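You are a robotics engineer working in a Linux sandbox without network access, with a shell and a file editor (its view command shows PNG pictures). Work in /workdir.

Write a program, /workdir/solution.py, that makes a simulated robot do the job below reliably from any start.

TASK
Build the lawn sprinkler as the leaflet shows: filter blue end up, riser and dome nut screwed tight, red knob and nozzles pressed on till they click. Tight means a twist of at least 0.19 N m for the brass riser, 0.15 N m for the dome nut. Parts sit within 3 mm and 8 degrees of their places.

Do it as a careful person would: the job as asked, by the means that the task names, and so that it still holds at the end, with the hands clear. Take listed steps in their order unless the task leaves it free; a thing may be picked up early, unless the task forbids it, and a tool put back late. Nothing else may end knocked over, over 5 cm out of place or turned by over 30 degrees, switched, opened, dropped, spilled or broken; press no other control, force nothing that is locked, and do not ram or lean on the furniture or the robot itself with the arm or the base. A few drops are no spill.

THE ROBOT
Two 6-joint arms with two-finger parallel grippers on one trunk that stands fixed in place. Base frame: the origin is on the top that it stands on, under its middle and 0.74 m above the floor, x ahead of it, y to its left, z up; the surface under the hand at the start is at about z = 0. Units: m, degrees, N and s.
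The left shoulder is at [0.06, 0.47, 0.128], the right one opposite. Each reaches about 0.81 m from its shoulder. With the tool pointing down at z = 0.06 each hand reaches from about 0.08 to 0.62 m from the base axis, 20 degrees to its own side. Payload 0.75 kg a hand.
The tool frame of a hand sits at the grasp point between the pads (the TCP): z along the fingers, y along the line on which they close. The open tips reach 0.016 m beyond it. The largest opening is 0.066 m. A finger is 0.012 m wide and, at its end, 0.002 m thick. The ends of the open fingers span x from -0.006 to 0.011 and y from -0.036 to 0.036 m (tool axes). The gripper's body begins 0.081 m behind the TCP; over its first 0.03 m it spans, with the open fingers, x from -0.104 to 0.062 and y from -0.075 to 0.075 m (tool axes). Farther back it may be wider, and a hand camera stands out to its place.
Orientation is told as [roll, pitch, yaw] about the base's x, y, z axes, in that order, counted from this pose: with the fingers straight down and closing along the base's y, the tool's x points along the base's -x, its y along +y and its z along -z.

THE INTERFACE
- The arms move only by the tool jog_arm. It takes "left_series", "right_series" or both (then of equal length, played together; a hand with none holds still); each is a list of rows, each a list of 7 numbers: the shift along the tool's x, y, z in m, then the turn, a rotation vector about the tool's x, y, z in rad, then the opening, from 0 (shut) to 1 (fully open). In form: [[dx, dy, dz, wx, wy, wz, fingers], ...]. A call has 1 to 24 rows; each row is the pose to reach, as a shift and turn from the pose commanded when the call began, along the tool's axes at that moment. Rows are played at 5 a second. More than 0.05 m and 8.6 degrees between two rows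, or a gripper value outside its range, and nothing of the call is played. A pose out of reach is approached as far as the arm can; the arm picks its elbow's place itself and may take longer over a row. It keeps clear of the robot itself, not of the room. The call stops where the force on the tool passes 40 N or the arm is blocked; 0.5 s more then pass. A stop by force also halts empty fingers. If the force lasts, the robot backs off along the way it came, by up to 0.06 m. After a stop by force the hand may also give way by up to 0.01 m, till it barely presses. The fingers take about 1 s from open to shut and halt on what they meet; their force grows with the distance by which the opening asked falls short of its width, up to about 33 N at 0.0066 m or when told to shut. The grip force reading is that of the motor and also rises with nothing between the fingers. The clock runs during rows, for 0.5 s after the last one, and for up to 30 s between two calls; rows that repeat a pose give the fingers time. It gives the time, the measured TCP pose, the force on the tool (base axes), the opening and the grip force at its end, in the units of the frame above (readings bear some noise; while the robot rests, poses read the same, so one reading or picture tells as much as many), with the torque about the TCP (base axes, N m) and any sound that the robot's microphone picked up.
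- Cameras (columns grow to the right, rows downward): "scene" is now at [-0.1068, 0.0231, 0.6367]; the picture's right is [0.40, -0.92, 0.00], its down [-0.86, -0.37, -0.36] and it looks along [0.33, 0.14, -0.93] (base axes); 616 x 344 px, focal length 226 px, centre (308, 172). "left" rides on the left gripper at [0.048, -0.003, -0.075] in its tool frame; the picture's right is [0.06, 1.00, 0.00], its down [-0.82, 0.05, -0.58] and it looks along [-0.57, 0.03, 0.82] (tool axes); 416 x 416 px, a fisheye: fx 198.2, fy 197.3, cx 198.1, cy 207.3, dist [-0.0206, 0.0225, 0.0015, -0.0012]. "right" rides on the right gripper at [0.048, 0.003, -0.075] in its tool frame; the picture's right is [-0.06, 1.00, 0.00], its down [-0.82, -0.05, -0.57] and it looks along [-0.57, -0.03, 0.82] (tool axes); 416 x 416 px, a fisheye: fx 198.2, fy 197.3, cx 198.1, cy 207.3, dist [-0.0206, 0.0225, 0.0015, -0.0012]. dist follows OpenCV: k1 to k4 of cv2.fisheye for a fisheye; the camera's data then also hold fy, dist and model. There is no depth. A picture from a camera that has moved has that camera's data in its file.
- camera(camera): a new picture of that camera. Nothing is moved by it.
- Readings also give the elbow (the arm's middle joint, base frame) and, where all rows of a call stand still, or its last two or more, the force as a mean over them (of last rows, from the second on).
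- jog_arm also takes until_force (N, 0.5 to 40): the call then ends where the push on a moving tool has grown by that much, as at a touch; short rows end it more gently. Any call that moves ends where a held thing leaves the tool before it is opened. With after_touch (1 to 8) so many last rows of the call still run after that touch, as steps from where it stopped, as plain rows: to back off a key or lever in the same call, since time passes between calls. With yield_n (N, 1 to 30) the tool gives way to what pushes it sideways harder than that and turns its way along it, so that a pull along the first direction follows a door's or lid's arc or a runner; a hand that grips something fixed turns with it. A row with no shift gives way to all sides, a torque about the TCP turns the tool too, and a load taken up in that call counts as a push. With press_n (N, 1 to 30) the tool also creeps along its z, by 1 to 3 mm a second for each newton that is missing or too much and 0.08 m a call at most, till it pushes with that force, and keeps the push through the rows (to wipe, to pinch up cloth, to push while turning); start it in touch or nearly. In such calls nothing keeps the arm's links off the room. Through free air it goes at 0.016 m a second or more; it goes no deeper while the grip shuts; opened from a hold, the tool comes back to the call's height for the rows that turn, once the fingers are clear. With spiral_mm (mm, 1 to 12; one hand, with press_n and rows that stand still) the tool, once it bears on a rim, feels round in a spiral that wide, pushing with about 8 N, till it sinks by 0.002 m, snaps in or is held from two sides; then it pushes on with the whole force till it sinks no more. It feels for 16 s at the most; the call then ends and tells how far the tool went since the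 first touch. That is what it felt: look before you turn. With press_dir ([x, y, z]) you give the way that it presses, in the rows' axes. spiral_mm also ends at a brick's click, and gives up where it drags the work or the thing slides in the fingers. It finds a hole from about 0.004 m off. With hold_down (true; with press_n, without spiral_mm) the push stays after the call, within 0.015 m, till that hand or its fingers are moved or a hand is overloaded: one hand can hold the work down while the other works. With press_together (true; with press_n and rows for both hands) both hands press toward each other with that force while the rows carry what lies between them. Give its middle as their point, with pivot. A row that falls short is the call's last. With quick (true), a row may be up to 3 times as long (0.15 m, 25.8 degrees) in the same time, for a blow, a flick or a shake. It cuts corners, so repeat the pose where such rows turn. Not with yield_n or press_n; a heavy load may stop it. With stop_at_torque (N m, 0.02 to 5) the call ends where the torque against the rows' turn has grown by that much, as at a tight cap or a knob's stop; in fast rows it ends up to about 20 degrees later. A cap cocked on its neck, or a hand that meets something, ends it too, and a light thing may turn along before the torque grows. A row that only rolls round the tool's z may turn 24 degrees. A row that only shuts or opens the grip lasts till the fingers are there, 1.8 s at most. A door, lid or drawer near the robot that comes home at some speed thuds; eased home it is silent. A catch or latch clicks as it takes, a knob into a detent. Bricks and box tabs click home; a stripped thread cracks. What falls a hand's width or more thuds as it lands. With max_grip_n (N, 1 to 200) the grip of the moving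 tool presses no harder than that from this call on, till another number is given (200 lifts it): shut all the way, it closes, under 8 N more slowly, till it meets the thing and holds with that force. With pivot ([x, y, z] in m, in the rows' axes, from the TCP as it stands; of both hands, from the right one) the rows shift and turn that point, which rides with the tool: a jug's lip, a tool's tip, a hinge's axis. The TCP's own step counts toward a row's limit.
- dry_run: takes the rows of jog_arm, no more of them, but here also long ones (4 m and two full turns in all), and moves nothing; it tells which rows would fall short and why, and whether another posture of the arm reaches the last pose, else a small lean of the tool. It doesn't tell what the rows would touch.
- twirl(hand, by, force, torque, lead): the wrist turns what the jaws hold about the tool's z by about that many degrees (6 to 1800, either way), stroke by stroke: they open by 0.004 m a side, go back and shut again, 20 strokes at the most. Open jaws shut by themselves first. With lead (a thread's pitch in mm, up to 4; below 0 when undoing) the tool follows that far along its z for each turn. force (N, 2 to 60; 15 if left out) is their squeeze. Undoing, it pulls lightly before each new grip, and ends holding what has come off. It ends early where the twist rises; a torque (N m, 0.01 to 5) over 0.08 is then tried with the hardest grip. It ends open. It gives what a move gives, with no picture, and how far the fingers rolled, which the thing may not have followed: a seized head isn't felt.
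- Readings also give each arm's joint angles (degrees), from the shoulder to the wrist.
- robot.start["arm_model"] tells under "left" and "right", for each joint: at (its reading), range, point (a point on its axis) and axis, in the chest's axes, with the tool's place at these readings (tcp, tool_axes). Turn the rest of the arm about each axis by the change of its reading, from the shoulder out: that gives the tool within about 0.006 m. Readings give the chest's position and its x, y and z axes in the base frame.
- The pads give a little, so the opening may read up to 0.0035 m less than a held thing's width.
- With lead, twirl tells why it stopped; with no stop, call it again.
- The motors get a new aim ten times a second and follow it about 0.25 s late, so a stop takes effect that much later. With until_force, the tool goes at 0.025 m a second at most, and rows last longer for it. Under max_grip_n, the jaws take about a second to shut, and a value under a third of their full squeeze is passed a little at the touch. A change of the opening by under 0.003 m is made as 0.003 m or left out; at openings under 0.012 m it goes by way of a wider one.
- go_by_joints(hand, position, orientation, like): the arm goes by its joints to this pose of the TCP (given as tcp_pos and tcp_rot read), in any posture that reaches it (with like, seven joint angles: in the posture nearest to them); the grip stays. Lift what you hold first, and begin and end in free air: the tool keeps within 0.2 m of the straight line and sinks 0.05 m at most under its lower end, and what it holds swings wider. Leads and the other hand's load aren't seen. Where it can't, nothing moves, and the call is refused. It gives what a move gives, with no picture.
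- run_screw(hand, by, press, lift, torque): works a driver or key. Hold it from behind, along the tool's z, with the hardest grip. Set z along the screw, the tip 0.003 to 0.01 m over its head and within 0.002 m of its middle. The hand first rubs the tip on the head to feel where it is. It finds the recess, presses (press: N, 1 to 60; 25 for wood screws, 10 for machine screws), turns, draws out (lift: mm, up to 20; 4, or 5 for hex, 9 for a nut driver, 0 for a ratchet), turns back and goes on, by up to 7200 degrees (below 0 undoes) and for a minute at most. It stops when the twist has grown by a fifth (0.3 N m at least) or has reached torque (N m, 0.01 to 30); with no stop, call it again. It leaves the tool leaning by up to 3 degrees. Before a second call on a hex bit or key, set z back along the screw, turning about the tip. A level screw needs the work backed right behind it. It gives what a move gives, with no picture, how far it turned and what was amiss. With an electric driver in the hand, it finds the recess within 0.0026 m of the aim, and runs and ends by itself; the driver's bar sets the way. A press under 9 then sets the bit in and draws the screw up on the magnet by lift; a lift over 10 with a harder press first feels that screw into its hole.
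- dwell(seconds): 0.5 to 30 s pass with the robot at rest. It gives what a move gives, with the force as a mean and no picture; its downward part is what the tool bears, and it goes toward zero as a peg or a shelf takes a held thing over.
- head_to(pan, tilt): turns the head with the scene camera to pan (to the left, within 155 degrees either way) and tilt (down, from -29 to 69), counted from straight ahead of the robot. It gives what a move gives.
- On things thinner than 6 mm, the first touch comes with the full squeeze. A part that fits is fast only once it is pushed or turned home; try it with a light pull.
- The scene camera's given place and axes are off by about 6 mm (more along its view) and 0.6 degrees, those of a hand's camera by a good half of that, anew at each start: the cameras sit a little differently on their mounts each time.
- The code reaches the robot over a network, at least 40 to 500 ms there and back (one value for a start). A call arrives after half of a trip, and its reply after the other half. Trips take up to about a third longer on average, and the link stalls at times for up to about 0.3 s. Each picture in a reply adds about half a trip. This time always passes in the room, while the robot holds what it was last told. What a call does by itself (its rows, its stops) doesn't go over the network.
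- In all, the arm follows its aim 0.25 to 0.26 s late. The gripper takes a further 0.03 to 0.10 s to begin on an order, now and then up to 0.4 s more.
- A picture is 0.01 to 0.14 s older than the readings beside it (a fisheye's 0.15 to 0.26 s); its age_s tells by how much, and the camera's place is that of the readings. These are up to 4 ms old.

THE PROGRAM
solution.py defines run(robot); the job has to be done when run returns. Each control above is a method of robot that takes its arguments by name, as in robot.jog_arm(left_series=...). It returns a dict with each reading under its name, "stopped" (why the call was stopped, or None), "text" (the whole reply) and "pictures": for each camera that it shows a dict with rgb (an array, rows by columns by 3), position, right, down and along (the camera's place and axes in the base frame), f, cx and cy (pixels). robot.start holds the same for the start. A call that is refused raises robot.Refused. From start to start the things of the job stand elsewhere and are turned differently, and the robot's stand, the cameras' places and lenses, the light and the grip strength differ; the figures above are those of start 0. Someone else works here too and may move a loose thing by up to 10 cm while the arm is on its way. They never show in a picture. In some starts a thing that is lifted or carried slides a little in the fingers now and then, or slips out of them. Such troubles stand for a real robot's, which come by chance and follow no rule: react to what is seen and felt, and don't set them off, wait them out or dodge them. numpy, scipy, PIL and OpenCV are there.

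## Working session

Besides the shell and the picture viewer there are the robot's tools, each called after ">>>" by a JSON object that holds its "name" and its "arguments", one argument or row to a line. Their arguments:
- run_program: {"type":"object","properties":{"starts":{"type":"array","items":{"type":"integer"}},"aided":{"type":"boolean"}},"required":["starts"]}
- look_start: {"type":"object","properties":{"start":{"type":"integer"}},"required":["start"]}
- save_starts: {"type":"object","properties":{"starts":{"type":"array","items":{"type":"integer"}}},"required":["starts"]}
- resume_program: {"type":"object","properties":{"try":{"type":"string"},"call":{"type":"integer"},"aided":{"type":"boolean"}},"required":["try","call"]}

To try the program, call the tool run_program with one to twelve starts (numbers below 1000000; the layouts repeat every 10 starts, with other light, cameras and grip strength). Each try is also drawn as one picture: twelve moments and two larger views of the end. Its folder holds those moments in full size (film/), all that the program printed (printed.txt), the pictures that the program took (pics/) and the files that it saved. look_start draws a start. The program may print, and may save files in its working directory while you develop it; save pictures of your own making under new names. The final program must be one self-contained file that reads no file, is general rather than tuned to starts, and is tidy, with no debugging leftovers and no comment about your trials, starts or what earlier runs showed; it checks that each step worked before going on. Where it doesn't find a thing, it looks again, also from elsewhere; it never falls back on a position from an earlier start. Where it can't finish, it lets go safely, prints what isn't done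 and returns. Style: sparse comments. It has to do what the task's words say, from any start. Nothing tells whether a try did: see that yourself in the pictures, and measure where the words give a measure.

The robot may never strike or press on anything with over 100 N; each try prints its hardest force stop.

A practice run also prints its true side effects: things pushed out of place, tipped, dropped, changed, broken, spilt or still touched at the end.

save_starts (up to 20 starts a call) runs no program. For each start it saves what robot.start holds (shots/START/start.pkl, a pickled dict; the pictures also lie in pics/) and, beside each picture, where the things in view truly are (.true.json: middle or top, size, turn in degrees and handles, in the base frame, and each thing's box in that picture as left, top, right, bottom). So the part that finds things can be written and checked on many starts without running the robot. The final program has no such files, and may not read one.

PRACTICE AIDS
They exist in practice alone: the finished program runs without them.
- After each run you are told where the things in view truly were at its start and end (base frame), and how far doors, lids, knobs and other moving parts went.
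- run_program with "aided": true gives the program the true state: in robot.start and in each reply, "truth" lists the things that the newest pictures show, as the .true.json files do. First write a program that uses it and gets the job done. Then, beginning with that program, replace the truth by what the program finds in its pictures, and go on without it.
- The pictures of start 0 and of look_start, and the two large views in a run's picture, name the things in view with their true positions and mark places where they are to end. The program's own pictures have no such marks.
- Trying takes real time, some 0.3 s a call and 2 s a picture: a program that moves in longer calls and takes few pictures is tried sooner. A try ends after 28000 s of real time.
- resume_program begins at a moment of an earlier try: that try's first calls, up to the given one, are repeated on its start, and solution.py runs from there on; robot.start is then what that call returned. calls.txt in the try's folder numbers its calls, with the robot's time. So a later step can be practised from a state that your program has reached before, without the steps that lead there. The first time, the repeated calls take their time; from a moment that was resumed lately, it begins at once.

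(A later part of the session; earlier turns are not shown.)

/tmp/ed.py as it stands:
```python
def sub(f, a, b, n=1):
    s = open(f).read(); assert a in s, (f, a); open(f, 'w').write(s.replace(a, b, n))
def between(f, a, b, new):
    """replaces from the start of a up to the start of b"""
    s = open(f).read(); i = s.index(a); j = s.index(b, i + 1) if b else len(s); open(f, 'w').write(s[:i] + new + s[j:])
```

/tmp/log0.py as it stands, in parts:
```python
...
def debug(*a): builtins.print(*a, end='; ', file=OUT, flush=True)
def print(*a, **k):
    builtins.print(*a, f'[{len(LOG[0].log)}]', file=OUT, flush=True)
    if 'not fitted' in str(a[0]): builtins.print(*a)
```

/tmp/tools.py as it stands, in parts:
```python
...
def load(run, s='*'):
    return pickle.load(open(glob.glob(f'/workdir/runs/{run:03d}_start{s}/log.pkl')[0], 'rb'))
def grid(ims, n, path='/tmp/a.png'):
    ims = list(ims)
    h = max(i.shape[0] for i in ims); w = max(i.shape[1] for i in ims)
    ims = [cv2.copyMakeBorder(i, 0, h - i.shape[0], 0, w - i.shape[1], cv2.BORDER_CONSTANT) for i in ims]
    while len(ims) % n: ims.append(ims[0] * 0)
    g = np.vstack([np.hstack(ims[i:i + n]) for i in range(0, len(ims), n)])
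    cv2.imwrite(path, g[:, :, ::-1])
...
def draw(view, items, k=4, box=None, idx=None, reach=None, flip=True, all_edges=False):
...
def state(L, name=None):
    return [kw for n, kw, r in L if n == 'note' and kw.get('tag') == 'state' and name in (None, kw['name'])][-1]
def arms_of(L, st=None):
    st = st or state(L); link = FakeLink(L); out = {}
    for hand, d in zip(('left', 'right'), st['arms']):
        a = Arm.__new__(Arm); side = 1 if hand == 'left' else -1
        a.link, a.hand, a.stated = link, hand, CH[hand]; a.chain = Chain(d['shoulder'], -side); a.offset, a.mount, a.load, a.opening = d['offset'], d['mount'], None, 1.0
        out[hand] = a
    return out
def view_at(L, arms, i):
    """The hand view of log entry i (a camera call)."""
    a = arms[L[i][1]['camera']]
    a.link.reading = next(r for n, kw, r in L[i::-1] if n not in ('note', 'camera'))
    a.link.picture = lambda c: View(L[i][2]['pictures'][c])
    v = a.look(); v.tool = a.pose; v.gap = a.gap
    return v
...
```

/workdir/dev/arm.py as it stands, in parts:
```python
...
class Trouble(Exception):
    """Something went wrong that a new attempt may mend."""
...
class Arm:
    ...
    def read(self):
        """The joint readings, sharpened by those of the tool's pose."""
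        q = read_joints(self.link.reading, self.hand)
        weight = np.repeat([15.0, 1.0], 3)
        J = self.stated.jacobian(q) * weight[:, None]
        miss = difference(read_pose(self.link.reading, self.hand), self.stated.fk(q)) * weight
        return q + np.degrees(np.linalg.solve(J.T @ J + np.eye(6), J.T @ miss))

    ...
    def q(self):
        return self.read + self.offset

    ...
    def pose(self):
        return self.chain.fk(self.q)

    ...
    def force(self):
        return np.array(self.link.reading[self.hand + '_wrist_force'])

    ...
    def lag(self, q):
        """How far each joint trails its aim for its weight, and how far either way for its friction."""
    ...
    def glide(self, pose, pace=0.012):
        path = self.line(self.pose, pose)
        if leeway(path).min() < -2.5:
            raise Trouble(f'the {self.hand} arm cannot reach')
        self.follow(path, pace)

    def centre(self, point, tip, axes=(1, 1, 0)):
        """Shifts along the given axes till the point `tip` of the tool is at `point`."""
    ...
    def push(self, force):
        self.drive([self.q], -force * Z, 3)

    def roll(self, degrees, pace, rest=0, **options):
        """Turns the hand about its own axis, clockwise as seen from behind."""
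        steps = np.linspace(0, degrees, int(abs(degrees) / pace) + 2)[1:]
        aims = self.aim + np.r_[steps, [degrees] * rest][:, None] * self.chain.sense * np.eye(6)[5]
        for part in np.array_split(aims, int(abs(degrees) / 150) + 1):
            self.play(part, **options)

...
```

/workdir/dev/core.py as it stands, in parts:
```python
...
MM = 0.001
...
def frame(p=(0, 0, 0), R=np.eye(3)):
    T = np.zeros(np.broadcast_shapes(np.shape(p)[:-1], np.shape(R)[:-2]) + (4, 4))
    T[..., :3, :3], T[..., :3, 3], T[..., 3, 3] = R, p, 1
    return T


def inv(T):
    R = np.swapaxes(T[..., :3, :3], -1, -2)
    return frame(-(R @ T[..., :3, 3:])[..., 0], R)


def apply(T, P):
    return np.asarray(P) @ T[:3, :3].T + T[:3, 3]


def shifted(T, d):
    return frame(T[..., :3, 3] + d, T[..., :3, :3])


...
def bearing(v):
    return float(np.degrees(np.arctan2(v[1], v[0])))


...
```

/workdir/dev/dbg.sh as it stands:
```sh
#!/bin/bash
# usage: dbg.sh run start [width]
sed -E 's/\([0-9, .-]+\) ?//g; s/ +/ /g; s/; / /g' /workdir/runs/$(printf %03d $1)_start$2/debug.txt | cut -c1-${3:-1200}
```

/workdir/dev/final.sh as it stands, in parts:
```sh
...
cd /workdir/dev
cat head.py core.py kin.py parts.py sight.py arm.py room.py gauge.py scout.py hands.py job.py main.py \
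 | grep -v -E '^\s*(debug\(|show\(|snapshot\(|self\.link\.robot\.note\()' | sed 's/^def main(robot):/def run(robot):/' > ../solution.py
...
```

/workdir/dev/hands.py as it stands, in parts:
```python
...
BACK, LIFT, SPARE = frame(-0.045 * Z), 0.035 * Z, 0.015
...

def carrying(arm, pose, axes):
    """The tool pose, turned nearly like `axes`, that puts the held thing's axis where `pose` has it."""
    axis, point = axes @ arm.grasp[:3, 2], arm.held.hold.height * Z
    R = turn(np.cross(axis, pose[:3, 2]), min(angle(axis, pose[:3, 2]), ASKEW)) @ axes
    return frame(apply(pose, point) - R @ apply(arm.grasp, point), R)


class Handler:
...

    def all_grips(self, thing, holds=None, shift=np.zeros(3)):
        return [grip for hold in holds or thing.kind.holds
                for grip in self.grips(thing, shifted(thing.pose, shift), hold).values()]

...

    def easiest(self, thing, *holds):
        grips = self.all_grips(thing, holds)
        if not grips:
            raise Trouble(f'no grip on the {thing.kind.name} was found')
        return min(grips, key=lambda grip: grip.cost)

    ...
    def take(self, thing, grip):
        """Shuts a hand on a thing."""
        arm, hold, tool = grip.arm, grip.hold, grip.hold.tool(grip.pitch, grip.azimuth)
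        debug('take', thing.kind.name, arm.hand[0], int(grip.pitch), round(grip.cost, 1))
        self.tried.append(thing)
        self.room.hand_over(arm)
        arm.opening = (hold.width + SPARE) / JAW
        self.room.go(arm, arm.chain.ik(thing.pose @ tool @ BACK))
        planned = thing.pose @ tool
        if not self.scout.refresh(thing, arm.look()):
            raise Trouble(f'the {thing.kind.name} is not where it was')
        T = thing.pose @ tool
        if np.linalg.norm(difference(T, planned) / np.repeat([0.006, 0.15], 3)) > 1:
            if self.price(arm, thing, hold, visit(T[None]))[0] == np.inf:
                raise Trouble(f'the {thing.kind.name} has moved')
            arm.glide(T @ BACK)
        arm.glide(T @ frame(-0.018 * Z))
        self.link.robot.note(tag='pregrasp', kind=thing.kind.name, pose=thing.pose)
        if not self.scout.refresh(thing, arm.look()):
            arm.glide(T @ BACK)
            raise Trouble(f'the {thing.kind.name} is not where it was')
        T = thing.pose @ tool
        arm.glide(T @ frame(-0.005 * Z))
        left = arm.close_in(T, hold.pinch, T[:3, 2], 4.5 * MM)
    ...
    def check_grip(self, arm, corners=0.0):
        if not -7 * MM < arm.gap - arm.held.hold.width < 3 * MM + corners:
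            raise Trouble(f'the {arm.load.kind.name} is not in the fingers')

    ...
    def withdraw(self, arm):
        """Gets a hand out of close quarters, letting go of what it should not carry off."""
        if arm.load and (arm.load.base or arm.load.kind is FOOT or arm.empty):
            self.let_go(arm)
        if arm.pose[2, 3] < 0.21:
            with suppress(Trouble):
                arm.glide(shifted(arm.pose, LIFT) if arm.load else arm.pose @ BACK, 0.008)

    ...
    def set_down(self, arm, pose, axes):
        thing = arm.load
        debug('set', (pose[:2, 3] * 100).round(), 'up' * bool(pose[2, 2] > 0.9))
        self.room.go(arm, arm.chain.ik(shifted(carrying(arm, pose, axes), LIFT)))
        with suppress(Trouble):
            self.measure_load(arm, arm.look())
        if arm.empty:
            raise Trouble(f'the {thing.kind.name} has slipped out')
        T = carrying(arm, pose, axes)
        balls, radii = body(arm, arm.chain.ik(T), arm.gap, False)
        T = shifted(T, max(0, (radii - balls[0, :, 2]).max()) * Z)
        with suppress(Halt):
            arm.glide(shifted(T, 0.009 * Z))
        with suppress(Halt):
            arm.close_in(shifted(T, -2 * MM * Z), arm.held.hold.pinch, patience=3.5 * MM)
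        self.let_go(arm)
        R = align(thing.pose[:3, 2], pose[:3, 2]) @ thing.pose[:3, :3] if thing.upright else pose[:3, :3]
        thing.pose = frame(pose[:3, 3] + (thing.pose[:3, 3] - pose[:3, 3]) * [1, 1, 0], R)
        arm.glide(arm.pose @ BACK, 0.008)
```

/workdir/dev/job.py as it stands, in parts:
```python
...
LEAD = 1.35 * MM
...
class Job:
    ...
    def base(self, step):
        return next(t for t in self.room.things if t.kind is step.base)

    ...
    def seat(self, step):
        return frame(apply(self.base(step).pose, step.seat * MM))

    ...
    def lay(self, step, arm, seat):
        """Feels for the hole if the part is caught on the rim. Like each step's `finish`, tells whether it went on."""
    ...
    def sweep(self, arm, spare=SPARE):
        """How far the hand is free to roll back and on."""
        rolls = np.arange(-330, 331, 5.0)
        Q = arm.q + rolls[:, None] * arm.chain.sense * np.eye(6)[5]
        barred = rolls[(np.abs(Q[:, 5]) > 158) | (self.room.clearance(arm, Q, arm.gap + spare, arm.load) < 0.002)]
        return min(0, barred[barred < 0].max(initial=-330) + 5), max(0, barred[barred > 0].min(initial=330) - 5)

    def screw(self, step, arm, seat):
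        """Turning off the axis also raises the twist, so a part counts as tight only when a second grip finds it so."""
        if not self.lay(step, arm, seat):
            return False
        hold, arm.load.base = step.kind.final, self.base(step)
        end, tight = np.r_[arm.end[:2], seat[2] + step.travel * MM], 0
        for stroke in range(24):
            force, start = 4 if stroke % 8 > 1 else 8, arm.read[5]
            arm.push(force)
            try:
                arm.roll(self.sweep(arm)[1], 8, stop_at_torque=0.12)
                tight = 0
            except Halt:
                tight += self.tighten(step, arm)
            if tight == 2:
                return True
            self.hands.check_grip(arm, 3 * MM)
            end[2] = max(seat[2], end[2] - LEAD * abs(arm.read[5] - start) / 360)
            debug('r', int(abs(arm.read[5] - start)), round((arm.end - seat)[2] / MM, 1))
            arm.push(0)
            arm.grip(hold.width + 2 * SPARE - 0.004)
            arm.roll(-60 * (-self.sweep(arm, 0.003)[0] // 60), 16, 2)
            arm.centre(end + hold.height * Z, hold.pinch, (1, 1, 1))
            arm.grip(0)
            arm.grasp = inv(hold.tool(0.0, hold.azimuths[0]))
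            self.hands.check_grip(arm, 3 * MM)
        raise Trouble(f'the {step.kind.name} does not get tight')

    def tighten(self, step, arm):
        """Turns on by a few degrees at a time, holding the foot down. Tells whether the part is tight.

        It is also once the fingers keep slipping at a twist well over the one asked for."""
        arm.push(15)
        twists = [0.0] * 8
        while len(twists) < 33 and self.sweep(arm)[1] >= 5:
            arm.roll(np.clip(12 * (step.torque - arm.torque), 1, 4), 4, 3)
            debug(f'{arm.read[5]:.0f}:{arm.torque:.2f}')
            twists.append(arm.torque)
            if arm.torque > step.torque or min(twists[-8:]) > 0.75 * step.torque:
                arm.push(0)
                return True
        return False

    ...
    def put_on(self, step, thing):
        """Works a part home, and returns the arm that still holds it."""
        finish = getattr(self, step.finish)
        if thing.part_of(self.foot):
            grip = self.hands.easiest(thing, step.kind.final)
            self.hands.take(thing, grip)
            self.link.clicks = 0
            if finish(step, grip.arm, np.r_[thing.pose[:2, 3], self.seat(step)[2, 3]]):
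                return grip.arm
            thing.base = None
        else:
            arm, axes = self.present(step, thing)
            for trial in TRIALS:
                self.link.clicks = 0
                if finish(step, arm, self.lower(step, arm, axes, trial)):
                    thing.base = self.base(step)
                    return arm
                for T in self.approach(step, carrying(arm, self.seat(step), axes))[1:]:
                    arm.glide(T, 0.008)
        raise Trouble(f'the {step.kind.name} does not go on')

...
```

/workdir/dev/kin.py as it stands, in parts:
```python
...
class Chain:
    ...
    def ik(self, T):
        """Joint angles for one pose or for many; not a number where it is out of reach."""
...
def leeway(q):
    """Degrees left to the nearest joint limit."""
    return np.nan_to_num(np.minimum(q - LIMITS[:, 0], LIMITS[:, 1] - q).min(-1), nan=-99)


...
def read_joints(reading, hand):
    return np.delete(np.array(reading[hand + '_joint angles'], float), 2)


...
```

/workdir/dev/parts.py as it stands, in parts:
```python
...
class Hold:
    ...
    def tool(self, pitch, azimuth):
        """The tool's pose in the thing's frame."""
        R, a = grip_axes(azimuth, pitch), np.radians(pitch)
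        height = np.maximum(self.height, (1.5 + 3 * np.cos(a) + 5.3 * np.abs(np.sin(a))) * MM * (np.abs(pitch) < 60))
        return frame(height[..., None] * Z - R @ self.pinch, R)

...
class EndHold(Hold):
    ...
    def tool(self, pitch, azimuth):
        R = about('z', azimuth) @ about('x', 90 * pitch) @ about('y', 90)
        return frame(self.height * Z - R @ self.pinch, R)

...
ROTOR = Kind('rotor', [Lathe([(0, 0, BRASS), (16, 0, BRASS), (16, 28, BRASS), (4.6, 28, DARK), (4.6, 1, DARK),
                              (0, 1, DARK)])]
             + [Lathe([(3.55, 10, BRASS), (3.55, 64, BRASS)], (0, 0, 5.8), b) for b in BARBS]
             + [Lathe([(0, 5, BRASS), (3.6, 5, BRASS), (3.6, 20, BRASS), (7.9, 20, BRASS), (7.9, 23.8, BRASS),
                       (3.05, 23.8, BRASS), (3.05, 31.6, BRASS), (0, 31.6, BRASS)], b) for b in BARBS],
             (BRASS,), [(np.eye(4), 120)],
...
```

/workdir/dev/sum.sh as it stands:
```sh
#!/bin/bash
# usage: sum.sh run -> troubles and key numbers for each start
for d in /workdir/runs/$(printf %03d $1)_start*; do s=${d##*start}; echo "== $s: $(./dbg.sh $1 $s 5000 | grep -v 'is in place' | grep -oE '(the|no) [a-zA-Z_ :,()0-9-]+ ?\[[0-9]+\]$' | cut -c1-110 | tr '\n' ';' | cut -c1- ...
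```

```bash
cd /workdir/dev; ./sum.sh 55 700; ./dbg.sh 55 133 900 | tail -12
```

```text
== 130: the sprinkler is built [1671];
== 132: the nozzle is not where it was [1578];the sprinkler is built [2114];
== 133: the left arm was held up: stopped in row 4 (left hand): the held thing left the tool the commanded pose is now;no grip on the dome nut was found [1615];no grip on the dome nut was found [1637];no grip on the dome nut was found [1658];no grip on the dome nut was found [1680];no grip on the dome nut was found [1704];no grip on the dome nut was found [1726];no grip on the dome nut was found [1747];the dome nut could not be fitted [1747];
== 134: the right arm was held up: stopped in row 24 (right hand): the held thing left the tool the commanded pose is ;the left arm was held up: stopped in row 8 (left hand): the held thing left the tool the commanded pose is now;the sprinkler is built [2166];
== 135: the sprinkler is built [1886];
== 136: the red knob is not where it was [316];the left arm was held up: stopped in row 17 (left hand): the held thing left the tool the commanded pose is no;the fingers met something beside the nozzle [1798];the sprinkler is built [2005];
== 137: the right arm was held up: stopped in row 6 (right hand): the held thing left the tool the commanded pose is n;the sprinkler is built [1918];
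== 138: the rotor is not where it was [946];the rotor is not where it was [972];the rotor is not where it was [997];the left arm was held up: stopped in row 5 (left hand): the held thing left the tool the commanded pose is now;the left arm was held up: stopped in row 24 (left hand): the held thing left the tool the commanded pose is no;the sprinkler is built [2259];
== 139: no grip on the nozzle was found [377];the fingers met something beside the nozzle [1654];the sprinkler is built [2141];
take rotor l -17 1.5 gate [-0.4 0.2] left [-0.3 -0.2 -0.8]  rise -0.8 0.77 the rotor is in place [1126]
take bush r 25 1.0 set [38. -4.] up take bush l -10 1.1 gate [ 0. -0.5] left [ 0.3 -0.2 1.4]  rise -0.3 0.9 the bush is in place [1275]
take dome nut r 0 1.0 set [31. -4.] up take dome nut l 0 1.0 gate [0.3 0. ] left [-1. 0.2 4.5] felt [ 2.8 -0.2 0.4] r 19 -1.5 r 299 6.1 r 299 3.4 r 299 3.3 r 299 2.8 r 299 -5.0 r 299 -5.5 r 294 -4.6 94:0.25 93:0.25 92:0.27 91:0.23 90:0.23 89:0.27 88:0.30 r 56 -1.2 139:0.21 138:0.21 137:0.25 136:0.25 135:0.25 134:0.23 133:0.14 131:0.17 130:0.19 129:0.23 127:0.22 127:0.21 126:0.24 124:0.10 123:0.17 121:0.07 118:0.03 115:0.21 114:-0.01 110:-0.05 106:-0.01 the left arm was held up: stopped in row 4 (left hand): the held thing left the tool the commanded pose is now the measured one [1593]
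rise 0.6 0.68 no grip on the dome nut was found [1615]
rise 0.0 0.77 no grip on the dome nut was found [1637]
rise 0.0 0.77 no grip on the dome nut was found [1658]
rise 0.9 0.87 no grip on the dome nut was found [1680]
rise -0.1 0.75 no grip on the dome nut was found [1704]
rise 1.1 0.77 no grip on the dome nut was found [1726]
rise -1.2 0.76 no grip on the dome nut was found [1747]
the dome nut could not be fitted [1747]
not fitted: dome nut, nozzle, nozzle, nozzle [1748]
```

```bash
cd /workdir/dev; export PYTHONPATH=$PYTHONPATH:.; sed -n 165,226p arm.py; cat > q1.py <<'E'
from tools import *
L = load(55, 133); st = state(L); arms = arms_of(L, st); a = arms['left']
print(a.offset, st['things'][0]['pose'][:3, 3])
j = [j for j, (n, kw, r) in enumerate(L) if n == 'note' and kw.get('tag') == 'inhand' and kw['kind'] == 'dome nut'][-1]
for i in range(j, len(L)):
    n, kw, r = L[i]
    if n == 'note': continue
    if n == 'camera':
        T = r['truth'] if isinstance(r['truth'], list) else r['truth']['things']
        print('cam', [(t['centre'], t['tilt']) for t in T if 'nut' in t['name']]); 
        if r['pictures'] and i > j + 30: break
        continue
    a.link.reading = r
    rows = np.array(kw.get('left_series', [[0] * 7]))
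    if len(rows) > 4 or rows[-1, 6] != last or i < j + 16:
        print(i, n[:3], len(rows), {k: v for k, v in kw.items() if 'series' not in k and n == 'jog_arm'}, (apply(a.pose, [0, 0, 0.013]) * 1000).round(1), a.q.round(), round(a.gap * 1000, 1), a.force.round(), (r['stopped'] or '')[:30])
    last = rows[-1, 6]
E
sed -i 's/^j = /last = -1\nj = /' q1.py; python3 q1.py | cut -c1-170 | head -70
```

```text
        if leeway(path).min() < -2.5:
            raise Trouble(f'the {self.hand} arm cannot reach')
        self.follow(path, pace)

    def centre(self, point, tip, axes=(1, 1, 0)):
        """Shifts along the given axes till the point `tip` of the tool is at `point`."""
        for _ in range(5):
            miss = (point - apply(self.pose, tip)) * axes
            self.link.robot.note(tag='creep', miss=miss, strain=-1)
            if np.linalg.norm(miss / [0.6, 0.6, 1.2]) < MM:
                return
            self.nudge(0.7 * miss)

    def feel(self, force):
        """Bears down on a rim and feels round for the hole."""
        down = self.stated.jacobian(self.read)[:3] @ np.linalg.solve(self.chain.jacobian(self.q), np.r_[-Z, 0, 0, 0])
        self.link.call('jog_arm', **self.rows([self.aim] * 3), press_n=force, spiral_mm=3,
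                       press_dir=(unit(down) @ self.stated.fk(self.aim)[:3, :3]).tolist())
        self.sync()

    def close_in(self, pose, tip, way=-Z, patience=3 * MM):
        """Creeps along `way` till the point `tip` of the tool is where `pose` has it, or till it is held up.

        Returns the distance that is left."""
        def miss():
            return apply(pose, tip) - apply(self.pose, tip)

        strain, whole, idle = 0.0, miss() @ way, self.force
        while miss() @ way > 0.4 * MM and strain < (patience if np.linalg.norm(self.force - idle) < 16 else MM):
            before = miss()
            left = before @ way
            stride = min(left + 0.2 * MM, np.clip(min(left / 4, (whole - left) / 3), 1.2 * MM, 3 * MM))
            self.nudge((0.6 if strain < MM else 0.2) * (before - left * way) + stride * way)
            short = stride - (left - miss() @ way)
            strain = strain + min(short, stride) if short > stride / 2 else max(0.0, 0.7 * strain + short)
            self.link.robot.note(tag='creep', miss=miss(), strain=strain)
        return miss() @ way

    def push(self, force):
        self.drive([self.q], -force * Z, 3)

    def roll(self, degrees, pace, rest=0, **options):
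        """Turns the hand about its own axis, clockwise as seen from behind."""
        steps = np.linspace(0, degrees, int(abs(degrees) / pace) + 2)[1:]
        aims = self.aim + np.r_[steps, [degrees] * rest][:, None] * self.chain.sense * np.eye(6)[5]
        for part in np.array_split(aims, int(abs(degrees) / 150) + 1):
            self.play(part, **options)

    def grip(self, gap, **options):
        self.opening = float(np.clip(gap / JAW, 0, 1))
        self.play([self.aim] * 2, **options)

    def look(self):
        """A picture from the hand, with the camera where it truly is."""
        view = self.link.picture(self.hand)
        view.pose = self.pose @ self.mount
        view.clutter = [(fingers(self.gap), inv(self.mount))]
        view.hide(fingers(self.gap), self.pose)
        if self.load:
            self.load.pose = self.pose @ self.grasp
        return view
[-0.26  0.26 -0.18 -0.36  1.26  2.03] [0.45 0.09 0.  ]
1360 jog 8 {} [450.4  92.2 167.8] [  44.   46.   28.    0.  107. -136.] 25.6 [-6.  6. -3.] 
1361 jog 2 {} [451.8  92.2 167.1] [  44.   46.   28.    0.  106. -136.] 25.6 [ 1. -2.  1.] 
1363 jog 2 {} [452.3  92.9 166.4] [  44.   46.   28.    0.  106. -136.] 25.6 [ 3. -3.  1.] 
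1365 jog 2 {} [451.9  93.3 164.9] [  44.   46.   28.    0.  106. -136.] 25.6 [ 3. -3.  1.] 
1367 jog 2 {} [451.9  93.4 164.8] [  44.   46.   28.    0.  106. -136.] 25.6 [ 1. -2.  1.] 
1369 jog 2 {} [451.9  93.3 164.8] [  44.   46.   28.    0.  106. -136.] 25.6 [ 2. -2.  0.] 
1371 jog 2 {} [451.9  93.3 164.7] [  44.   46.   28.    0.  106. -136.] 25.6 [ 2. -2. -0.] 
1399 jog 2 {} [454.2  90.  142.3] [  44.   42.   39.    1.   97. -157.] 54.1 [ 6. -5.  2.] 
1400 jog 7 {} [452.8  90.6 143.2] [ 44.  42.  39.   1.  98. -47.] 54.1 [-3.  3. -3.] 
1401 jog 7 {} [453.8  90.4 145.8] [44. 42. 39.  1. 98. 63.] 54.1 [ 1.  2. -1.] 
1402 jog 7 {} [453.2  90.2 144.1] [ 44.  42.  39.   1.  98. 142.] 54.1 [-2.  1. -0.] 
1413 jog 2 {} [447.2  92.2 153.6] [ 44.  42.  38.   0. 100. 143.] 27.0 [ 1. -1.  0.] 
1415 jog 13 {'stop_at_torque': 0.12} [445.9  93.  153.2] [ 44.  42.  38.   0. 100.  41.] 27.0 [-3.  4.  3.] 
1416 jog 13 {'stop_at_torque': 0.12} [447.3  93.9 152.8] [ 44.  42.  38.   0. 100. -61.] 27.0 [ 3. -2.  9.] 
1417 jog 12 {'stop_at_torque': 0.12} [447.7  92.8 152.4] [  44.   42.   38.    0.  100. -156.] 27.0 [-5.  4.  0.] 
1419 jog 2 {} [447.5  93.  153.7] [  44.   42.   37.    0.  100. -157.] 54.0 [-2.  3. -2.] 
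1420 jog 7 {} [448.7  91.8 149.8] [ 44.  42.  38.   0.  99. -46.] 54.0 [ 4. -3.  1.] 
1421 jog 7 {} [448.2  92.5 153. ] [ 44.  42.  38.   0. 100.  64.] 54.0 [ 3. -2.  1.] 
1422 jog 7 {} [448.5  91.3 152.5] [ 44.  42.  38.   0. 100. 144.] 54.0 [ 5. -3.  2.] 
1430 jog 2 {} [447.   92.6 151. ] [ 44.  41.  40.   0.  99. 143.] 27.2 [-1.  1.  0.] 
1432 jog 13 {'stop_at_torque': 0.12} [446.3  93.2 150.6] [44. 41. 41.  1. 98. 41.] 27.0 [ 3. -4.  4.] 
1433 jog 13 {'stop_at_torque': 0.12} [447.2  94.3 150.2] [ 44.  41.  40.   0.  98. -62.] 27.0 [-2.  1. -0.] 
1434 jog 12 {'stop_at_torque': 0.12} [447.7  92.8 149.7] [  44.   41.   40.    1.   98. -157.] 26.8 [-1. -1. -0.] 
1436 jog 2 {} [448.1  92.8 147.8] [  44.   41.   41.    0.   97. -157.] 54.7 [ 5. -5.  3.] 
1437 jog 7 {} [447.2  93.9 150.2] [ 44.  41.  41.   0.  98. -47.] 54.7 [-1.  0. -1.] 
1438 jog 7 {} [447.6  93.4 150.5] [44. 41. 41.  0. 98. 64.] 54.7 [ 1. -1. -1.] 
1439 jog 7 {} [447.   93.3 151.1] [ 44.  41.  40.   1.  98. 143.] 54.7 [ 2. -1.  0.] 
1445 jog 2 {} [447.1  92.1 150.9] [ 44.  41.  40.   1.  98. 143.] 26.8 [-1. -1.  1.] 
1447 jog 13 {'stop_at_torque': 0.12} [445.8  93.1 150.8] [44. 40. 41.  1. 98. 41.] 26.8 [-2.  2.  0.] 
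1448 jog 13 {'stop_at_torque': 0.12} [446.8  94.3 150. ] [ 44.  41.  41.   1.  98. -62.] 26.8 [-2.  2. -1.] 
1449 jog 12 {'stop_at_torque': 0.12} [447.8  92.8 149.6] [  44.   40.   41.    1.   97. -157.] 26.8 [-2.  2.  1.] 
1451 jog 2 {} [446.5  94.1 149.7] [  44.   40.   42.    1.   97. -157.] 54.7 [-4.  2. -2.] 
1452 jog 7 {} [446.8  93.7 153.6] [ 44.  40.  41.   1.  98. -47.] 54.7 [-5.  5. -2.] 
1453 jog 7 {} [447.4  93.2 149.4] [44. 40. 42.  1. 97. 64.] 54.7 [ 3. -1.  1.] 
1454 jog 7 {} [447.2  93.5 149.1] [ 44.  40.  42.   1.  97. 143.] 54.7 [ 1. -2.  0.] 
1465 jog 2 {} [447.1  92.3 150.6] [ 44.  40.  41.   1.  98. 143.] 27.4 [-2.  0.  2.] 
1467 jog 13 {'stop_at_torque': 0.12} [445.6  93.4 150.1] [44. 40. 42.  1. 97. 40.] 27.4 [-3.  2. -1.] 
1468 jog 13 {'stop_at_torque': 0.12} [447.3  94.1 149.3] [ 44.  40.  41.   1.  97. -62.] 27.4 [ 5. -4.  7.] 
1469 jog 12 {'stop_at_torque': 0.12} [447.6  92.8 149.1] [  44.   40.   42.    1.   97. -157.] 27.4 [-4.  2.  0.] 
1471 jog 2 {} [446.8  93.9 151. ] [  44.   40.   42.    1.   97. -157.] 54.3 [-4.  4. -2.] 
1472 jog 7 {} [446.8  94.2 146.9] [ 44.  40.  43.   1.  97. -47.] 54.3 [-2.  2. -3.] 
1473 jog 7 {} [447.   92.9 148.5] [44. 40. 42.  1. 97. 63.] 54.3 [ 2. -2.  1.] 
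1474 jog 7 {} [446.2  93.4 147.9] [ 44.  40.  42.   1.  97. 142.] 54.3 [-3.  4. -2.] 
1485 jog 2 {} [446.7  91.9 142.6] [ 44.  40.  43.   2.  96. 142.] 25.3 [ 2. -4.  1.] 
1487 jog 13 {'stop_at_torque': 0.12} [445.8  93.5 141.5] [44. 40. 44.  2. 96. 40.] 25.5 [-1.  0.  0.] 
1488 jog 13 {'stop_at_torque': 0.12} [446.9  93.9 141.6] [ 44.  40.  43.   2.  96. -62.] 25.3 [-1.  3. -1.] 
1489 jog 12 {'stop_at_torque': 0.12} [447.3  93.  141.3] [  44.   40.   43.    2.   96. -157.] 25.3 [ 5. -6.  6.] 
1491 jog 2 {} [447.2  92.8 140.3] [  44.   40.   44.    2.   95. -157.] 54.3 [ 5. -6.  2.] 
1492 jog 7 {} [445.   93.8 140.3] [ 44.  40.  44.   2.  96. -47.] 54.3 [-2.  2. -1.] 
1493 jog 7 {} [446.   93.1 141. ] [44. 40. 44.  2. 95. 63.] 54.3 [ 0.  0. -1.] 
1494 jog 7 {} [445.7  93.3 144.1] [ 44.  40.  43.   2.  96. 143.] 54.3 [-2.  2. -1.] 
1502 jog 2 {} [447.4  91.1 143.3] [ 44.  41.  42.   2.  96. 142.] 26.4 [-7.  4. -1.] 
1504 jog 13 {'stop_at_torque': 0.12} [444.1  93.  142.6] [44. 41. 42.  2. 97. 40.] 26.0 [-8.  7.  4.] 
1505 jog 13 {'stop_at_torque': 0.12} [447.2  95.  141.5] [ 43.  41.  42.   2.  97. -63.] 25.6 [0. 1. 9.] 
1506 jog 12 {'stop_at_torque': 0.12} [448.4  92.6 140.8] [  43.   41.   42.    2.   97. -158.] 25.6 [-2.  3.  2.] 
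1508 jog 2 {} [450.1  90.9 138.9] [  43.   41.   42.    2.   96. -158.] 54.7 [ 3. -4.  1.] 
1509 jog 7 {} [449.2  91.6 138.5] [ 43.  41.  42.   2.  96. -47.] 54.7 [-3.  2. -2.] 
1510 jog 7 {} [449.   91.6 140.5] [43. 41. 41.  2. 97. 63.] 54.7 [ 0. -1.  1.] 
1511 jog 7 {} [448.7  91.3 138.8] [ 43.  41.  42.   2.  96. 142.] 54.7 [-1. -0. -0.] 
1521 jog 2 {} [446.9  92.3 144. ] [ 43.  41.  41.   2.  98. 142.] 27.4 [-6.  4.  0.] 
1523 jog 19 {'stop_at_torque': 0.12} [446.1  93.9 142.7] [43. 41. 41.  2. 98. -9.] 27.4 [-3.  3. -0.] 
1524 jog 18 {'stop_at_torque': 0.12} [447.4  92.8 141.7] [  43.   41.   41.    2.   97. -153.] 27.4 [ 2. -2.  0.] 
1526 jog 2 {} [446.9  92.5 141.8] [  43.   41.   41.    2.   97. -153.] 54.3 [ 2. -2.  0.] 
1527 jog 7 {} [446.3  93.6 137.8] [ 43.  41.  42.   2.  97. -43.] 54.3 [-2.  1. -1.] 
1528 jog 7 {} [446.7  93.2 139.7] [43. 41. 42.  2. 97. 67.] 54.3 [ 3. -1.  1.] 
1529 jog 7 {} [446.8  93.5 138.9] [ 43.  41.  42.   2.  97. 147.] 54.3 [ 1. -1. -0.] 
1539 jog 2 {} [446.7  93.1 146.3] [ 43.  42.  39.   3.  99. 147.] 27.0 [-8.  4. -1.] 
1541 jog 13 {'stop_at_torque': 0.12} [446.7  93.2 145.5] [43. 42. 39.  3. 99. 99.] 26.8 [-4.  5. -0.] stopped in row 7 (left hand): 
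1544 jog 5 {} [447.   93.1 145.1] [43. 42. 39.  3. 99. 96.] 26.8 [ 2. -2. 15.] 
```

```bash
cd /workdir/dev; export PYTHONPATH=$PYTHONPATH:.; cat > q2.py <<'E'
from tools import *
L = load(55, 133); st = state(L); arms = arms_of(L, st); a = arms['left']
for i in list(range(1470, 1504)):
    n, kw, r = L[i]
    if n == 'note': print('     miss', (kw['miss'] * 1000).round(1)) if 'miss' in kw else None; continue
    a.link.reading = r; rows = np.array(kw['left_series'])
    print(i, len(rows), 'cmd', (a.pose[:3, :3] @ rows[-1, :3] * 1000).round(1), 'at', (apply(a.pose, [0, 0, 0.013]) * 1000).round(1), a.read.round(1), a.force.round())
print(a.lag(a.read))
E
python3 q2.py | cut -c1-150
cat > q3.py <<'E'
from tools import *
import sys
# the last miss of each run of centre() iterations
for d in sorted(sum([glob.glob(f'/workdir/runs/{int(a):03d}_start*/log.pkl') for a in sys.argv[1:]],[])):
    try: L = pickle.load(open(d, 'rb'))
    except Exception: continue
    runs = []; cur = []; q = None
    for n, kw, r in L:
        if n == 'note' and kw.get('strain') == -1: cur.append(kw['miss'] * 1000)
        elif n == 'jog_arm':
            rows = np.array(kw.get('left_series', kw.get('right_series')))
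            if cur and (len(rows) != 2 or rows[0, 6] == 0 or np.abs(rows[-1, :3]).max() < 1e-9):
                runs.append(cur); cur = []; q = read_joints(r, 'left' if 'left_series' in kw else 'right')
    last = np.array([c[-1] for c in runs])
    print(d[14:26], len(runs), 'elbow', round(q[2]), 'unconverged', sum(len(c) == 5 and np.linalg.norm(c[-1] / [0.6, 0.6, 1.2]) > 1 for c in runs), 'worst last z', np.abs(last[:, 2]).max().round(1), 'xy', np.linalg.norm(last[:, :2], axis=1).max().round(1))
E
python3 q3.py 55 45
```

```text
1470 4 cmd [0.9 0.1 4.8] at [447.8  92.8 149.1] [  44.    39.7   42.3    1.6   95.2 -159.1] [ 4. -5.  4.]
1471 2 cmd [0. 0. 0.] at [446.8  93.9 151. ] [  44.    39.7   41.9    1.6   95.9 -159.2] [-4.  4. -2.]
1472 7 cmd [0. 0. 0.] at [446.8  94.2 146.9] [ 44.   39.7  42.7   1.5  95.3 -49.1] [-2.  2. -3.]
1473 7 cmd [0. 0. 0.] at [447.   92.9 148.5] [44.  39.7 42.4  1.8 95.3 61.4] [ 2. -2.  1.]
1474 7 cmd [0. 0. 0.] at [446.2  93.4 147.9] [ 44.   39.7  42.5   1.8  95.4 140.4] [-3.  4. -2.]
     miss [ 3.6 -0.3  0.9]
1476 2 cmd [ 3.7 -1.3 -2.1] at [447.8  91.8 150.9] [ 44.   40.   41.3   1.8  95.8 140.4] [-5.  4. -2.]
     miss [ 1.9  1.3 -2.1]
1478 2 cmd [ 0.1  2.  -0.4] at [449.4  91.8 150.8] [ 43.9  40.1  41.2   1.8  95.6 140.4] [ 2. -2.  2.]
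     miss [ 0.3  1.4 -2.1]
1480 2 cmd [0.1 1.  0.5] at [450.2  92.6 150.8] [ 43.7  40.1  41.2   1.8  95.6 140.4] [ 1. -2. -0.]
     miss [-0.5  0.5 -2.1]
1482 2 cmd [-0.4  0.4  0.5] at [450.2  92.8 150.7] [ 43.7  40.   41.3   1.8  95.5 140.4] [ 0. -2.  1.]
     miss [-0.5  0.3 -2. ]
1484 2 cmd [-1.5 -0.9  0.3] at [449.4  93.6 146. ] [ 43.7  40.1  42.1   1.8  95.2 140.4] [ 3. -3.  2.]
1485 2 cmd [0. 0. 0.] at [446.7  91.9 142.6] [ 43.9  40.1  42.8   2.1  94.8 140.4] [ 2. -4.  1.]
1486 4 cmd [-4.7 -2.7 -7.7] at [446.7  91.8 142.5] [ 44.   39.8  43.2   2.1  94.4 140.4] [ 5. -5.  4.]
1487 13 cmd [0. 0. 0.] at [445.8  93.5 141.5] [43.8 39.5 44.   2.2 94.3 38.1] [-1.  0.  0.]
1488 13 cmd [0. 0. 0.] at [446.9  93.9 141.6] [ 43.8  39.8  43.4   2.   94.7 -64.3] [-1.  3. -1.]
1489 12 cmd [0. 0. 0.] at [447.3  93.  141.3] [  43.8   39.9   43.4    2.    94.4 -159.3] [ 5. -6.  6.]
1490 4 cmd [0.9 0.5 5. ] at [447.2  93.  141.4] [  43.9   39.7   43.7    1.9   94.2 -159.3] [ 6. -6.  2.]
1491 2 cmd [0. 0. 0.] at [447.2  92.8 140.3] [  43.9   39.7   43.9    2.    94.  -159.3] [ 5. -6.  2.]
1492 7 cmd [0. 0. 0.] at [445.   93.8 140.3] [ 43.9  39.6  44.    2.2  94.5 -49.4] [-2.  2. -1.]
1493 7 cmd [0. 0. 0.] at [446.   93.1 141. ] [43.9 39.6 44.   2.2 94.2 61.4] [ 0.  0. -1.]
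1494 7 cmd [0. 0. 0.] at [445.7  93.3 144.1] [ 43.9  39.5  43.5   2.2  94.7 140.5] [-2.  2. -1.]
     miss [ 4.  -0.2  3.5]
1496 2 cmd [ 5.3 -0.1 -4. ] at [448.1  91.1 145.1] [ 43.9  40.1  42.3   2.2  94.8 140.5] [-5.  4. -2.]
     miss [1.7 2.  2.6]
1498 2 cmd [1.1 1.5 1.8] at [449.6  92.7 146.5] [ 43.7  40.3  41.7   2.1  95.3 140.4] [-5.  6. -2.]
     miss [0.2 0.4 1.2]
1500 2 cmd [0.1 0.3 0.8] at [449.6  93.1 147. ] [ 43.6  40.2  41.6   2.2  95.5 140.4] [-6.  5. -2.]
     miss [0.2 0.  0.7]
1502 2 cmd [0. 0. 0.] at [447.4  91.1 143.3] [ 43.8  40.4  42.1   2.4  95.2 140.2] [-7.  4. -1.]
1503 4 cmd [-4.6 -2.6 -9.4] at [447.4  91.  143.2] [ 43.9  40.4  42.    2.4  95.2 140.2] [-5.  4.  2.]
(array([ 0.  , -1.34, -0.61,  0.02, -0.01,  0.  ]), array([0.22, 0.77, 0.45, 0.15, 0.11, 0.3 ]))
045_start59/ 13 elbow 65 unconverged 7 worst last z 1.1 xy 1.9
045_start65/ 12 elbow 65 unconverged 2 worst last z 1.0 xy 0.9
045_start66/ 13 elbow 109 unconverged 6 worst last z 1.1 xy 1.5
045_start67/ 13 elbow 84 unconverged 2 worst last z 0.6 xy 0.7
045_start68/ 13 elbow 93 unconverged 7 worst last z 0.7 xy 1.4
045_start69/ 12 elbow 69 unconverged 4 worst last z 1.4 xy 0.9
045_start70/ 17 elbow 92 unconverged 3 worst last z 1.0 xy 20.6
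055_start130 17 elbow 93 unconverged 1 worst last z 0.6 xy 28.0
055_start132 14 elbow 50 unconverged 4 worst last z 1.6 xy 0.9
055_start133 19 elbow 39 unconverged 6 worst last z 2.0 xy 6.8
055_start134 12 elbow 55 unconverged 3 worst last z 1.4 xy 0.7
055_start135 12 elbow 67 unconverged 5 worst last z 1.9 xy 2.8
055_start136 12 elbow 105 unconverged 2 worst last z 0.9 xy 1.2
055_start137 13 elbow 87 unconverged 2 worst last z 0.6 xy 0.9
055_start138 12 elbow 92 unconverged 1 worst last z 0.9 xy 0.6
055_start139 12 elbow 69 unconverged 1 worst last z 1.2 xy 1.1
```

```bash
cd /workdir/dev; export PYTHONPATH=$PYTHONPATH:.; cat > q4.py <<'E'
from tools import *
import sys
for d in sorted(sum([glob.glob(f'/workdir/runs/{int(a):03d}_start*/log.pkl') for a in sys.argv[1:]],[])):
    try: L = pickle.load(open(d, 'rb')); arms = arms_of(L)
    except Exception: continue
    out = {}; target = None; kind = None; a = None; rolled = None; shut = None
    for n, kw, r in L:
        if n == 'note':
            if kw.get('tag') == 'pregrasp': kind = kw['kind']; target = rolled = None
            if kw.get('strain') == -1 and kind in ('riser', 'dome nut'): target = apply(a.pose, [0, 0, 0.013]) + kw['miss']; shut = None
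        elif n == 'jog_arm':
            h = 'left' if 'left_series' in kw else 'right'; a = arms[h]; a.link.reading = r; rows = np.array(kw[h + '_series']); p = apply(a.pose, [0, 0, 0.013])
            if target is not None and rows[0, 6] == 0 and shut is None: shut = p - target
            if 'stop_at_torque' in kw and target is not None: rolled = p - target
            elif rolled is not None and rows[0, 6] > 0: out.setdefault(kind, []).append(np.r_[rolled[:2], shut] * 1000); rolled = None
    print(d[14:26], ' | '.join(f"{k[:5]} n{len(v)} stroke-end {np.mean(v, 0)[:2].round(1)} sd {np.std(v, 0)[:2].max():.1f} shut xy {np.linalg.norm(np.array(v)[:, 2:4], axis=1).mean():.1f} z {np.array(v)[:, 4].min():.1f}..{np.array(v)[:, 4].max():.1f}" for k, v in out.items()))
E
python3 q4.py 55 45 44
```

```text
044_start57/ riser n4 stroke-end [-0.7  1.1] sd 1.2 shut xy 1.3 z -0.5..0.6 | dome  n7 stroke-end [ 0.1 -0.3] sd 0.5 shut xy 0.3 z -1.3..0.8
044_start58/ riser n6 stroke-end [-6.4  1.7] sd 2.2 shut xy 4.6 z 0.3..2.0 | dome  n7 stroke-end [0.2 0.2] sd 0.8 shut xy 1.0 z -1.5..0.5
044_start59/ riser n3 stroke-end [0.5 1.6] sd 1.2 shut xy 1.1 z -0.1..0.5 | dome  n7 stroke-end [0.9 0.6] sd 0.6 shut xy 0.5 z -0.7..2.4
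044_start60/ riser n3 stroke-end [0.4 0.9] sd 0.6 shut xy 1.1 z -1.0..0.6 | dome  n7 stroke-end [0.3 0.1] sd 0.4 shut xy 0.3 z -0.3..0.1
044_start61/ riser n4 stroke-end [-0.4 -0. ] sd 0.6 shut xy 0.9 z -0.1..0.6 | dome  n7 stroke-end [1.4 0.9] sd 0.5 shut xy 0.8 z -1.5..0.6
044_start62/ riser n4 stroke-end [-0.7 -0. ] sd 0.9 shut xy 0.4 z -0.3..0.6 | dome  n7 stroke-end [-1.1  0.2] sd 0.7 shut xy 0.7 z -1.4..0.8
044_start64/ riser n3 stroke-end [ 0.8 -0.1] sd 0.6 shut xy 1.6 z 0.3..0.7 | dome  n8 stroke-end [-1.1  0. ] sd 0.7 shut xy 1.5 z -0.6..1.0
045_start59/ riser n5 stroke-end [0.4 2.9] sd 3.2 shut xy 1.7 z 0.2..0.6 | dome  n8 stroke-end [1.5 0. ] sd 0.8 shut xy 0.9 z -1.5..1.3
045_start65/ riser n4 stroke-end [0.2 0.6] sd 0.4 shut xy 0.4 z -0.5..0.2 | dome  n8 stroke-end [-0.2  0.1] sd 0.5 shut xy 0.6 z -0.9..2.2
045_start66/ riser n5 stroke-end [-1.5  1.5] sd 1.4 shut xy 1.6 z -0.3..1.1 | dome  n8 stroke-end [ 0.3 -0.2] sd 0.5 shut xy 0.6 z -0.9..0.6
045_start67/ riser n5 stroke-end [-0.5  0.1] sd 0.4 shut xy 0.7 z -0.7..0.6 | dome  n8 stroke-end [-2.4  1.8] sd 1.6 shut xy 1.4 z -0.8..1.7
045_start68/ riser n5 stroke-end [-3.   1.7] sd 2.3 shut xy 3.4 z -0.5..0.5 | dome  n8 stroke-end [0.6 0.4] sd 0.7 shut xy 0.8 z -0.7..1.5
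045_start69/ riser n4 stroke-end [-0.7  0.4] sd 0.5 shut xy 0.8 z -1.2..-0.0 | dome  n8 stroke-end [1.3 0.8] sd 1.0 shut xy 0.6 z -0.9..0.4
045_start70/ riser n4 stroke-end [-0.1  0.3] sd 0.2 shut xy 0.3 z -0.3..1.1 | dome  n8 stroke-end [0.8 0.5] sd 0.7 shut xy 0.4 z -0.4..1.5
055_start130 riser n4 stroke-end [-0.   0.3] sd 0.7 shut xy 0.6 z -0.5..0.5 | dome  n8 stroke-end [ 0.3 -0.2] sd 0.3 shut xy 0.6 z 0.1..0.6
055_start132 riser n5 stroke-end [-0.6  0.5] sd 1.5 shut xy 1.2 z -0.4..0.7 | dome  n9 stroke-end [ 1.2 -1.8] sd 1.3 shut xy 2.4 z -2.0..1.2
055_start133 riser n5 stroke-end [-0.7  0.1] sd 1.0 shut xy 1.1 z -1.3..0.8 | dome  n9 stroke-end [-2.2 -0.6] sd 1.0 shut xy 3.0 z -6.2..0.7
055_start134 riser n4 stroke-end [ 0.3 -0.1] sd 0.3 shut xy 0.9 z -0.0..0.7 | dome  n8 stroke-end [1.  0.6] sd 0.9 shut xy 0.5 z -0.6..1.5
055_start135 riser n4 stroke-end [3.1 2.5] sd 3.0 shut xy 3.3 z -0.5..1.8 | dome  n8 stroke-end [1.4 0.4] sd 0.9 shut xy 0.8 z -2.1..2.8
055_start136 riser n4 stroke-end [-1.   0.7] sd 2.2 shut xy 1.6 z -0.4..0.4 | dome  n8 stroke-end [0.1 0.4] sd 0.3 shut xy 0.5 z -0.9..0.8
055_start137 riser n5 stroke-end [-0.7 -0.4] sd 0.8 shut xy 0.8 z -0.8..0.6 | dome  n8 stroke-end [-0.7  0.6] sd 0.9 shut xy 0.9 z -0.7..0.8
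055_start138 riser n4 stroke-end [-0.6  0.3] sd 0.5 shut xy 0.3 z -0.6..0.9 | dome  n8 stroke-end [-0.6  0.2] sd 0.9 shut xy 0.7 z -1.1..1.5
055_start139 riser n4 stroke-end [-0.1  0. ] sd 0.4 shut xy 0.5 z -0.8..0.8 | dome  n8 stroke-end [0.7 0.4] sd 0.7 shut xy 1.0 z 0.1..1.8
```

```bash
cd /workdir/dev; export PYTHONPATH=$PYTHONPATH:.; python3 - <<'E'
from ed import *
sub('hands.py', '''def carrying(arm, pose, axes):''', '''def drawn_back(arm, T):
    """A tool pose drawn back along the fingers; by less than usual where the arm's reach ends."""
    poses = T @ frame(np.linspace(BACK[:3, 3], -0.02 * Z, 4))
    return poses[np.argmax(leeway(arm.chain.ik(poses)) > 0)]


def carrying(arm, pose, axes):''')
sub('hands.py', '''    def all_grips(self, thing, holds=None, shift=np.zeros(3)):
        return [grip for hold in holds or thing.kind.holds
                for grip in self.grips(thing, shifted(thing.pose, shift), hold).values()]''',
'''    def all_grips(self, thing, holds=None, shift=np.zeros(3), route=visit):
        return [grip for hold in holds or thing.kind.holds
                for grip in self.grips(thing, shifted(thing.pose, shift), hold, route).values()]''')
sub('hands.py', '''    def easiest(self, thing, *holds):
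        grips = self.all_grips(thing, holds)''', '''    def easiest(self, thing, *holds, route=visit):
        grips = self.all_grips(thing, holds) or self.all_grips(thing, holds, route=route)''')
sub('hands.py', "arm.chain.ik(thing.pose @ tool @ BACK))", "arm.chain.ik(drawn_back(arm, thing.pose @ tool)))")
sub('hands.py', "arm.glide(T @ BACK)", "arm.glide(drawn_back(arm, T))", 3)
sub('hands.py', "if arm.load else arm.pose @ BACK, 0.008)", "if arm.load else drawn_back(arm, arm.pose), 0.008)")
sub('hands.py', "        arm.glide(arm.pose @ BACK, 0.008)", "        arm.glide(drawn_back(arm, arm.pose), 0.008)")
sub('job.py', "grip = self.hands.easiest(thing, step.kind.final)", "grip = self.hands.easiest(thing, step.kind.final, route=partial(self.approach, step))")
between('job.py', "    def screw(self, step, arm, seat):", "    def tighten(", '''    def screw(self, step, arm, seat):
        """Turning off the axis also raises the twist, so a part counts as tight only when a second grip finds it so."""
        if not self.lay(step, arm, seat):
            return False
        hold, arm.load.base = step.kind.final, self.base(step)
        end, tight = np.r_[arm.end[:2], seat[2] + step.travel * MM], 0
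        for stroke in range(24):
            force, start = 4 if stroke % 8 > 1 else 8, arm.read[5]
            arm.push(force)
            try:
                arm.roll(self.sweep(arm)[1], 8, stop_at_torque=0.12)
                tight = 0
            except Halt:
                tight += self.tighten(step, arm)
            if tight == 2:
                return True
            self.hands.check_grip(arm, 3 * MM)
            end[:2] = (end[:2] + arm.end[:2]) / 2
            end[2] = max(seat[2], end[2] - LEAD * abs(arm.read[5] - start) / 360)
            debug('r', int(abs(arm.read[5] - start)), round((arm.end - seat)[2] / MM, 1))
            self.regrip(arm, hold, end + hold.height * Z)
        raise Trouble(f'the {step.kind.name} does not get tight')

    def regrip(self, arm, hold, point):
        """Lets go of a screwed part, rolls back and pinches it again at a point of its axis."""
        wide = hold.width + 2 * SPARE - 0.004
        arm.push(0)
        arm.grip(wide)
        arm.roll(-60 * (-self.sweep(arm, 0.003)[0] // 60), 16, 2)
        for attempt in range(3):
            if attempt:
                arm.grip(wide)
            arm.centre(point, hold.pinch, (1, 1, 1))
            arm.grip(0)
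            if abs(apply(arm.pose, hold.pinch) - point)[2] < 3 * MM:
                break
        arm.grasp = inv(hold.tool(0.0, hold.azimuths[0]))
        self.hands.check_grip(arm, 3 * MM)

''')
E
grep -n BACK hands.py job.py; cat > q5.py <<'E'
from tools import *
L = load(55, 138); arms = arms_of(L); ims = []
for i, (n, kw, r) in enumerate(L):
    if n == 'note' and kw.get('tag') == 'refresh' and kw['kind'] == 'rotor' and kw['quality'] < 0.9:
        j = max(k for k in range(i) if L[k][0] == 'camera'); v = view_at(L, arms, j)
        T = L[j][2]['truth']; T = T if isinstance(T, list) else T['things']
        print(i, round(kw['quality'], 2), round(kw['shown'], 2), kw['count'], (kw['was'][:3, 3] * 1000).round(), round(bearing(kw['was'][:3, 0])), (kw['pose'][:3, 3] * 1000).round(), round(bearing(kw['pose'][:3, 0])), [(t['centre'], t['yaw'], t['tilt']) for t in T if 'rotor' in t['name']], L[j][1])
        if L[i + 1][1].get('tag') != 'refresh': ims.append(draw(v, [(ROTOR.solids, inv(v.pose) @ kw['pose'])] + v.clutter, 1, idx=[0]))
grid(ims[:4], 4)
E
python3 q5.py
```

```text
hands.py:5:BACK, LIFT, SPARE = frame(-0.045 * Z), 0.035 * Z, 0.015
hands.py:21:    return T, T @ BACK, shifted(T, LIFT)
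hands.py:26:    poses = T @ frame(np.linspace(BACK[:3, 3], -0.02 * Z, 4))
939 0.62 0.76 359 [ 19. 286.  -1.] -2 [ 19. 286.  -1.] -1 [([0.009, 0.271, 0.016], 147.0, 0)] {'camera': 'left'}
943 0.53 0.64 432 [ 19. 286.  -1.] -1 [ 18. 285.  -1.] -1 [([0.009, 0.271, 0.016], 147.0, 0)] {'camera': 'left'}
944 0.53 0.64 432 [ 19. 286.  -1.] -1 [ 18. 285.  -1.] -1 [([0.009, 0.271, 0.016], 147.0, 0)] {'camera': 'left'}
970 0.49 0.59 365 [ 19. 285.  -1.] -1 [ 19. 285.  -1.] -1 [([0.009, 0.271, 0.016], 147.0, 0)] {'camera': 'left'}
971 0.5 0.59 365 [ 19. 285.  -1.] -1 [ 19. 285.  -1.] -1 [([0.009, 0.271, 0.016], 147.0, 0)] {'camera': 'left'}
995 0.48 0.59 366 [ 19. 285.  -1.] -1 [ 19. 285.  -1.] -1 [([0.009, 0.271, 0.016], 147.0, 0)] {'camera': 'left'}
996 0.48 0.59 365 [ 19. 285.  -1.] -1 [ 19. 285.  -0.] -1 [([0.009, 0.271, 0.016], 147.0, 0)] {'camera': 'left'}
1020 0.58 0.66 361 [ 19. 285.  -1.] -1 [ 19. 285.  -0.] -1 [([0.009, 0.271, 0.016], 147.0, 0)] {'camera': 'left'}
1021 0.59 0.66 361 [ 19. 285.  -1.] -1 [ 19. 285.  -0.] -1 [([0.009, 0.271, 0.016], 147.0, 0)] {'camera': 'left'}
1025 0.7 0.8 432 [ 19. 285.  -0.] -1 [ 19. 285.   0.] -1 [([0.009, 0.271, 0.016], 147.0, 0)] {'camera': 'left'}
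1065 0.84 0.95 362 [135. 203.   0.] 10 [135. 202.  -0.] 10 [([0.126, 0.184, 0.016], 159.0, 0)] {'camera': 'left'}
1069 0.85 0.95 430 [135. 202.  -0.] 10 [135. 202.  -1.] 10 [([0.126, 0.184, 0.016], 159.0, 0)] {'camera': 'left'}
```

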